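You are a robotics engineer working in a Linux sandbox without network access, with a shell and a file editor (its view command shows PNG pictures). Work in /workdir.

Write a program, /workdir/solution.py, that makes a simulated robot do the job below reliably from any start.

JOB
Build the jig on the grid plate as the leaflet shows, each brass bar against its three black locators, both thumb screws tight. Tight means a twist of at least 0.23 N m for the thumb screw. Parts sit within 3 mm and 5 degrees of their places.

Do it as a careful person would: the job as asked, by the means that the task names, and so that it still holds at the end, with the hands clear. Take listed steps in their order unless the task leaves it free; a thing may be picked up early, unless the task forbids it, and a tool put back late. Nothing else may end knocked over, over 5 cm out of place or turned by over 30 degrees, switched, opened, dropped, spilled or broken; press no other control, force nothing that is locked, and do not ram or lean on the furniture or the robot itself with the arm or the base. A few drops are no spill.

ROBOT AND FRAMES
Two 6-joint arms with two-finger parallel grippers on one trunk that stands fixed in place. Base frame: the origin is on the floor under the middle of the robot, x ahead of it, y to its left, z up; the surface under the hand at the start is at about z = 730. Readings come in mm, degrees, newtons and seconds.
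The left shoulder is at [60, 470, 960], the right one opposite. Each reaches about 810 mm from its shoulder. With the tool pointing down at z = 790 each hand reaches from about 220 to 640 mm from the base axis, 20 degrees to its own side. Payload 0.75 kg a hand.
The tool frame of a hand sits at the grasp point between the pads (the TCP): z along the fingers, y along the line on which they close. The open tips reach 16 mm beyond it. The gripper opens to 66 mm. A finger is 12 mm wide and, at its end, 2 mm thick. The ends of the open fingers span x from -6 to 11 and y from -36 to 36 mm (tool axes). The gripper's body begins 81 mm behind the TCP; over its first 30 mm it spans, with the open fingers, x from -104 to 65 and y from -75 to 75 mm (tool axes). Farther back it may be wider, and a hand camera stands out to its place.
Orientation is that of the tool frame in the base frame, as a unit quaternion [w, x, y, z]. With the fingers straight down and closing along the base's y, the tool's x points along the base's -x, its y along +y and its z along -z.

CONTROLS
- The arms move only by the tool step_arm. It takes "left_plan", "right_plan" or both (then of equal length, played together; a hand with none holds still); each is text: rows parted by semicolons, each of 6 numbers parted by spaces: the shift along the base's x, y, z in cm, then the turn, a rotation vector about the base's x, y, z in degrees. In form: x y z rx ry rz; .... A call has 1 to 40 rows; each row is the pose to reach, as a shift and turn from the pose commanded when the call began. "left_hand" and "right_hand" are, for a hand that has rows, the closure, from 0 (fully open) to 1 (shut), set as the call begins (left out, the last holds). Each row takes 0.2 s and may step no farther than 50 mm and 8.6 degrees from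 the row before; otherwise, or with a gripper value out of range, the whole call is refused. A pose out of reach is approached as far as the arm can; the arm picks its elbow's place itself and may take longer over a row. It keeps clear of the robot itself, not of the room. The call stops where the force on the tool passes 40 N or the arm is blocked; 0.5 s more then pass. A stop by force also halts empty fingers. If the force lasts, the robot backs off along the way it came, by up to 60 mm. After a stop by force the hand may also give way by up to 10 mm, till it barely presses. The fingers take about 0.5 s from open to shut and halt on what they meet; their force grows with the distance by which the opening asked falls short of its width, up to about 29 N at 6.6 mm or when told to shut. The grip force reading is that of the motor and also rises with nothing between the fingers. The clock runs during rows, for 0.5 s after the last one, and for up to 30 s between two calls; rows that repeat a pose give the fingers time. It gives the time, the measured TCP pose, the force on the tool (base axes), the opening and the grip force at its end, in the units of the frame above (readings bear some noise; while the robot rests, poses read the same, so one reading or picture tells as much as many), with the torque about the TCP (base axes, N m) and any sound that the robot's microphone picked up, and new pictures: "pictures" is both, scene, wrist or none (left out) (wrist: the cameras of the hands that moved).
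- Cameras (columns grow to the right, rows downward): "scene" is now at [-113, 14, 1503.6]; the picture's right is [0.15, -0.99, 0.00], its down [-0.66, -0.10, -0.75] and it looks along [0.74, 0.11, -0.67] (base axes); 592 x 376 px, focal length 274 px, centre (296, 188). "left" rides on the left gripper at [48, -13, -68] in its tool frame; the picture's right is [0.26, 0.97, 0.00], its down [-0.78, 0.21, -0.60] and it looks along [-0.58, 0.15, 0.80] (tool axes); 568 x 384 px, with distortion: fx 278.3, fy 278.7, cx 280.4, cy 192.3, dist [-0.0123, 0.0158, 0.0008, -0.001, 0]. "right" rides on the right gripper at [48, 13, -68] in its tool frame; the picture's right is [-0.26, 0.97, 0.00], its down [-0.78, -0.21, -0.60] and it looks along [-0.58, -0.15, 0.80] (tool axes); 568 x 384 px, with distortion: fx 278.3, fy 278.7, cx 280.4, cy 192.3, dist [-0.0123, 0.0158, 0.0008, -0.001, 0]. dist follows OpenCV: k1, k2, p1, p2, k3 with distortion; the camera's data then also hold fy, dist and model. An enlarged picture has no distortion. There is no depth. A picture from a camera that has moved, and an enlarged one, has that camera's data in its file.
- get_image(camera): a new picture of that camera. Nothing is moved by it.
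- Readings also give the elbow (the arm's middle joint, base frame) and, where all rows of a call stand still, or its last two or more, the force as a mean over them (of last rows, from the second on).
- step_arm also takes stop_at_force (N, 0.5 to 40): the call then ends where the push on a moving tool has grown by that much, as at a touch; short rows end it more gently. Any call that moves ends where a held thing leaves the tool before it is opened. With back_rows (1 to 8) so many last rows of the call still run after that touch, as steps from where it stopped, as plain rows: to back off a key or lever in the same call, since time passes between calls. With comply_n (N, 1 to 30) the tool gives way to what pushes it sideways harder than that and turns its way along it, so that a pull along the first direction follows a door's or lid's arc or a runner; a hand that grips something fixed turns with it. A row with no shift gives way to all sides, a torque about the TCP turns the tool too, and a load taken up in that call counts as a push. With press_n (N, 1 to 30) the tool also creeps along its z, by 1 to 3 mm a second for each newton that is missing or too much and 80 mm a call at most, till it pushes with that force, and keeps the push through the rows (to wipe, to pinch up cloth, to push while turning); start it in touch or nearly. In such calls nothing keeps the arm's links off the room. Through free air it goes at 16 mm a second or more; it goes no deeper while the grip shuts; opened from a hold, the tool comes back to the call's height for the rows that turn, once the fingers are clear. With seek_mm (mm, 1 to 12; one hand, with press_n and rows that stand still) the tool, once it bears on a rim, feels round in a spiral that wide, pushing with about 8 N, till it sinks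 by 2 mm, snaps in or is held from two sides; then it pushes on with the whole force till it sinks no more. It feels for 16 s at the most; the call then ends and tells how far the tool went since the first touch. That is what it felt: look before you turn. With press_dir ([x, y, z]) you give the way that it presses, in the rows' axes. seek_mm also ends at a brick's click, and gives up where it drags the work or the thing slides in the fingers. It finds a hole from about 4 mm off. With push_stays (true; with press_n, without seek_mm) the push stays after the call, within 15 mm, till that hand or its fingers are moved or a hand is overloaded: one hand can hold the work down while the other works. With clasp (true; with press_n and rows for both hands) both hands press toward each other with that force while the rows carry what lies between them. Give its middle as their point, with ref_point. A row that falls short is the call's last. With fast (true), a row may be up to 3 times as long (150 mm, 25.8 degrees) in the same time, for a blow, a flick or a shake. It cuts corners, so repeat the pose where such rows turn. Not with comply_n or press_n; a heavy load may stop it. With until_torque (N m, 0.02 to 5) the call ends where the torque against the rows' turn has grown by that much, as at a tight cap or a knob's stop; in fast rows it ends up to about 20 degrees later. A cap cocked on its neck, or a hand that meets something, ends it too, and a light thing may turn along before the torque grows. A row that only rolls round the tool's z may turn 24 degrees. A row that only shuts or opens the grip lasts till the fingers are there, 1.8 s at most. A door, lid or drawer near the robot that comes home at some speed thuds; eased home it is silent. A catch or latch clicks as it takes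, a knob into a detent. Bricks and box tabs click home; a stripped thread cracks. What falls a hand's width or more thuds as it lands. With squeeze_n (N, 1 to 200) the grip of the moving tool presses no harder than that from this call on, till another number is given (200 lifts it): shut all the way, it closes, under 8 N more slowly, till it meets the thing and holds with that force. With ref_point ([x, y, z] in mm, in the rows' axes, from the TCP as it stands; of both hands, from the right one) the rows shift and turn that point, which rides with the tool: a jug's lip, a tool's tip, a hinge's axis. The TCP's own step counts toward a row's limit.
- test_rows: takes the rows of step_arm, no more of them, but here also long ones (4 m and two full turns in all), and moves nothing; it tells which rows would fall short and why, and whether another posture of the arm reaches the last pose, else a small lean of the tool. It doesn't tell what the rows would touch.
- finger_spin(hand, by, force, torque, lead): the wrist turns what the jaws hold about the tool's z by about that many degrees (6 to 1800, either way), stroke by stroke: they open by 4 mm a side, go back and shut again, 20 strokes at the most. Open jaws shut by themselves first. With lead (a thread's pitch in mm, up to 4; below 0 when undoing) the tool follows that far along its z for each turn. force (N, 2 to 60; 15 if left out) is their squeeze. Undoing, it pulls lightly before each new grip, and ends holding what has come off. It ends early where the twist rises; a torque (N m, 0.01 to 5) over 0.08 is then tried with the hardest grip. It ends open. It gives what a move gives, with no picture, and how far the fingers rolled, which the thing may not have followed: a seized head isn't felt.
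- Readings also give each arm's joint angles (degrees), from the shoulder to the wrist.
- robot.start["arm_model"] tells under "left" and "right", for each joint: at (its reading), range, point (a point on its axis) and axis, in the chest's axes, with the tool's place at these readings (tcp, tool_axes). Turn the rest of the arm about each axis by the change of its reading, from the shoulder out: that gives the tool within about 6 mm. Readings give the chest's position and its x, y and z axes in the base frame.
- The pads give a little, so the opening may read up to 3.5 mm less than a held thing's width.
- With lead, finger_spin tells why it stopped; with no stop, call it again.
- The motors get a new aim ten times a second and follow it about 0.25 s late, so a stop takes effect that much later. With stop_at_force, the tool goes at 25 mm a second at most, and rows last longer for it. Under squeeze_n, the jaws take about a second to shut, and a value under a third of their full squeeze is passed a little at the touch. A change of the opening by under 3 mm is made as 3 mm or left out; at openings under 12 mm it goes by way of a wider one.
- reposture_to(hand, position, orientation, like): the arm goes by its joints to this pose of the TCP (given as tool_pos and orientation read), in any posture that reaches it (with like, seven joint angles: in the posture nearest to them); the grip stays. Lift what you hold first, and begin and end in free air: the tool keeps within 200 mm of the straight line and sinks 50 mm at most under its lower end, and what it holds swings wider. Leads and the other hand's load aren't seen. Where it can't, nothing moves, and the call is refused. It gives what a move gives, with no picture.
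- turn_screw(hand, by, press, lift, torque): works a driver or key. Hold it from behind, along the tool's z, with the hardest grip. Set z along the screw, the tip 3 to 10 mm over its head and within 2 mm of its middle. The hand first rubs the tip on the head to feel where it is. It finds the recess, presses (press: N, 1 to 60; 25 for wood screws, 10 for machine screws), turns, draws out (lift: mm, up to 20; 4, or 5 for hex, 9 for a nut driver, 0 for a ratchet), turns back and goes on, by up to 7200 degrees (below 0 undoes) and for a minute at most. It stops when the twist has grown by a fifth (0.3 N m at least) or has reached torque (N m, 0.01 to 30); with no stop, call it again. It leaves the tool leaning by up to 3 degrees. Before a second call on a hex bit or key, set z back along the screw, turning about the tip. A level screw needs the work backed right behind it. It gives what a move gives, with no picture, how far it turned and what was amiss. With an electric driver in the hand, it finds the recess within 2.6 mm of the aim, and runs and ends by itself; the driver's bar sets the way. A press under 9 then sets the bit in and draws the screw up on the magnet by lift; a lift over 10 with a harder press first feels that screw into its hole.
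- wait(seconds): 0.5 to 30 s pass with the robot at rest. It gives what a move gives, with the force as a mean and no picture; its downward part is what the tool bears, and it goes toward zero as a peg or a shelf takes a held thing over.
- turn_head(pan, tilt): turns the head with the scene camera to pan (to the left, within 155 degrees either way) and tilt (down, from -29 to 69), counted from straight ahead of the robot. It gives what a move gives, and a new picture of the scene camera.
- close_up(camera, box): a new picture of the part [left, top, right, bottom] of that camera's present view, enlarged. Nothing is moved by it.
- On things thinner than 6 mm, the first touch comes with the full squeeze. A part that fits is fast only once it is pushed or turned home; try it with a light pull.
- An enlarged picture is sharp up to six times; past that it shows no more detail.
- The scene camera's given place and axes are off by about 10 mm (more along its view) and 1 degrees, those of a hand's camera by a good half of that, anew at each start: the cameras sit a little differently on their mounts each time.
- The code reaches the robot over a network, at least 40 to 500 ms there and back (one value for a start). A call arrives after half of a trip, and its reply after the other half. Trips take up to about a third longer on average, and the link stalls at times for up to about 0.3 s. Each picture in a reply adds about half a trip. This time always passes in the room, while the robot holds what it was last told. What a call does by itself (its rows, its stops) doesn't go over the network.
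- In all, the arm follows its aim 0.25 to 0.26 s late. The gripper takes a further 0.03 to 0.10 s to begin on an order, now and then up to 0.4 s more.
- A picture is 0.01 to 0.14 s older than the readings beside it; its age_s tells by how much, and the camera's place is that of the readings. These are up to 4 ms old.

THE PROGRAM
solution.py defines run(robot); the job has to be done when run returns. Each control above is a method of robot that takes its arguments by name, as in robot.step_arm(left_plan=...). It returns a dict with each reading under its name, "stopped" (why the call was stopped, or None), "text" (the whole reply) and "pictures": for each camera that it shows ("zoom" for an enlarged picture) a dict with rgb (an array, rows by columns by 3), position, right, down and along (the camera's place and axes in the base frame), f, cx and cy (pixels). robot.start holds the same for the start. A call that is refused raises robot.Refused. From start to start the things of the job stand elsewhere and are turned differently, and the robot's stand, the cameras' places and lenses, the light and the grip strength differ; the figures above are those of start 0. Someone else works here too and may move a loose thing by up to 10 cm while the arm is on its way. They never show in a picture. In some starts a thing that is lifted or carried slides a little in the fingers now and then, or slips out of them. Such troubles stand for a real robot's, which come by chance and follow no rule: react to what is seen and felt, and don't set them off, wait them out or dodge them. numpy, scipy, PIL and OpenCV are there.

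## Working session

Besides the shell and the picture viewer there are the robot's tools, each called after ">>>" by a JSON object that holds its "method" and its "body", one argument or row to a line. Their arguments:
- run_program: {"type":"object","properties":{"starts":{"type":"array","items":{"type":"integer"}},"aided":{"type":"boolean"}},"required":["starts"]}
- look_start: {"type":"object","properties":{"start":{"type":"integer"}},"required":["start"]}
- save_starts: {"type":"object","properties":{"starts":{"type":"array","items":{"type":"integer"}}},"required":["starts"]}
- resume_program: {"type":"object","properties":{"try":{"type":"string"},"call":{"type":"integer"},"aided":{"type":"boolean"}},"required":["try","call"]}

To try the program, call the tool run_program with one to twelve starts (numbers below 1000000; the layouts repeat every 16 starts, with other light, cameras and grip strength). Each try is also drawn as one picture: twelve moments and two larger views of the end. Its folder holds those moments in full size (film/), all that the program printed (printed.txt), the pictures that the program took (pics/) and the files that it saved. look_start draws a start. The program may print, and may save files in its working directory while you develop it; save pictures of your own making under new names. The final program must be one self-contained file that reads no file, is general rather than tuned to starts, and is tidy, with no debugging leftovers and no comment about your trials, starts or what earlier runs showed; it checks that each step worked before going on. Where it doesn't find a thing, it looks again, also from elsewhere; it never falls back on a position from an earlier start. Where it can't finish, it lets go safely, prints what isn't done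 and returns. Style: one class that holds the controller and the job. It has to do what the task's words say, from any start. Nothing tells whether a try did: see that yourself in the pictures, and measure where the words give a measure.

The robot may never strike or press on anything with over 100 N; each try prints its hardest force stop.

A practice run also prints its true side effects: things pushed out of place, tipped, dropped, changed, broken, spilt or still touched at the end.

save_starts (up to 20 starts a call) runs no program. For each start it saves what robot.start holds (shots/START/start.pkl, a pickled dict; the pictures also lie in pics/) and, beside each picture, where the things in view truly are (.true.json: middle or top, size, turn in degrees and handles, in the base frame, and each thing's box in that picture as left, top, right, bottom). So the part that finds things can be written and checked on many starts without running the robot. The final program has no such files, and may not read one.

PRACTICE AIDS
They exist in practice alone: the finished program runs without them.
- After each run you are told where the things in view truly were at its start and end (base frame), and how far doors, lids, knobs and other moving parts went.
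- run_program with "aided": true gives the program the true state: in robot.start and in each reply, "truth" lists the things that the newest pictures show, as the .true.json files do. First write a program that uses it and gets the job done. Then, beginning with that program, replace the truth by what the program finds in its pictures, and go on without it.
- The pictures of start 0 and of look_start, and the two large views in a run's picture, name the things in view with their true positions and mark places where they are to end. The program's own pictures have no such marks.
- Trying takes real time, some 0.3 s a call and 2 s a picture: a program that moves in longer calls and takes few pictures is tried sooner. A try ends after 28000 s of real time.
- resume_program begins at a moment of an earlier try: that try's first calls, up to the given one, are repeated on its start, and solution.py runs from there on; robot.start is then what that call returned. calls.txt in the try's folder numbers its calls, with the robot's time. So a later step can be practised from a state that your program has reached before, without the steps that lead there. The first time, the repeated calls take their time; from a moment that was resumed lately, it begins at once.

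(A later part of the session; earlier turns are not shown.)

View /workdir/pics/a.png

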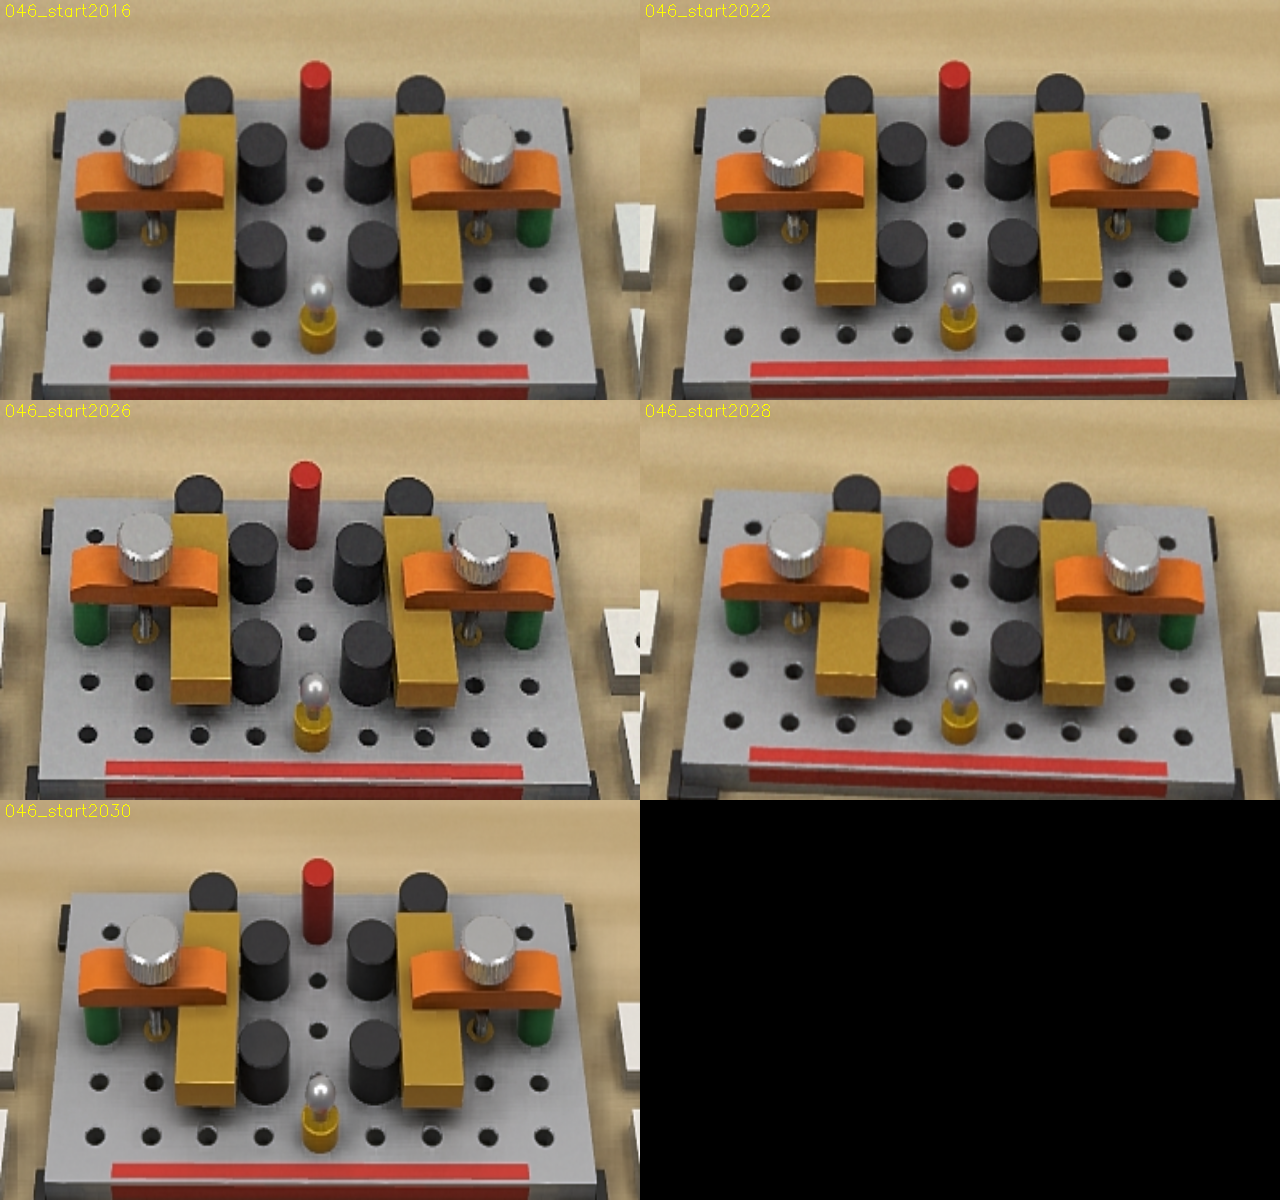

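View /workdir/pics/b.png

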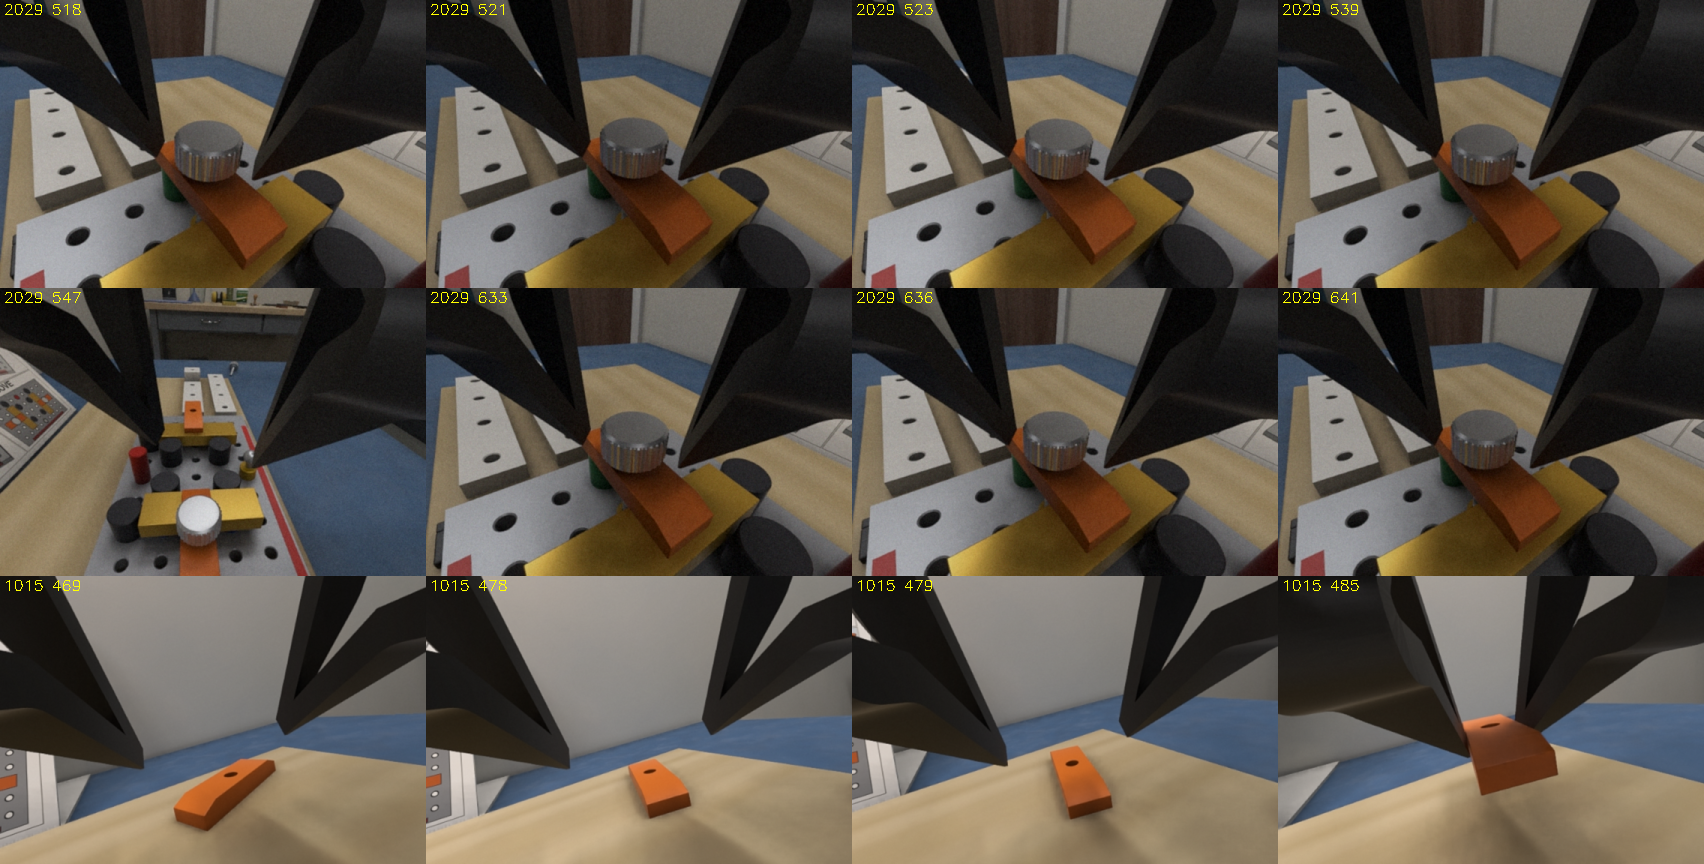

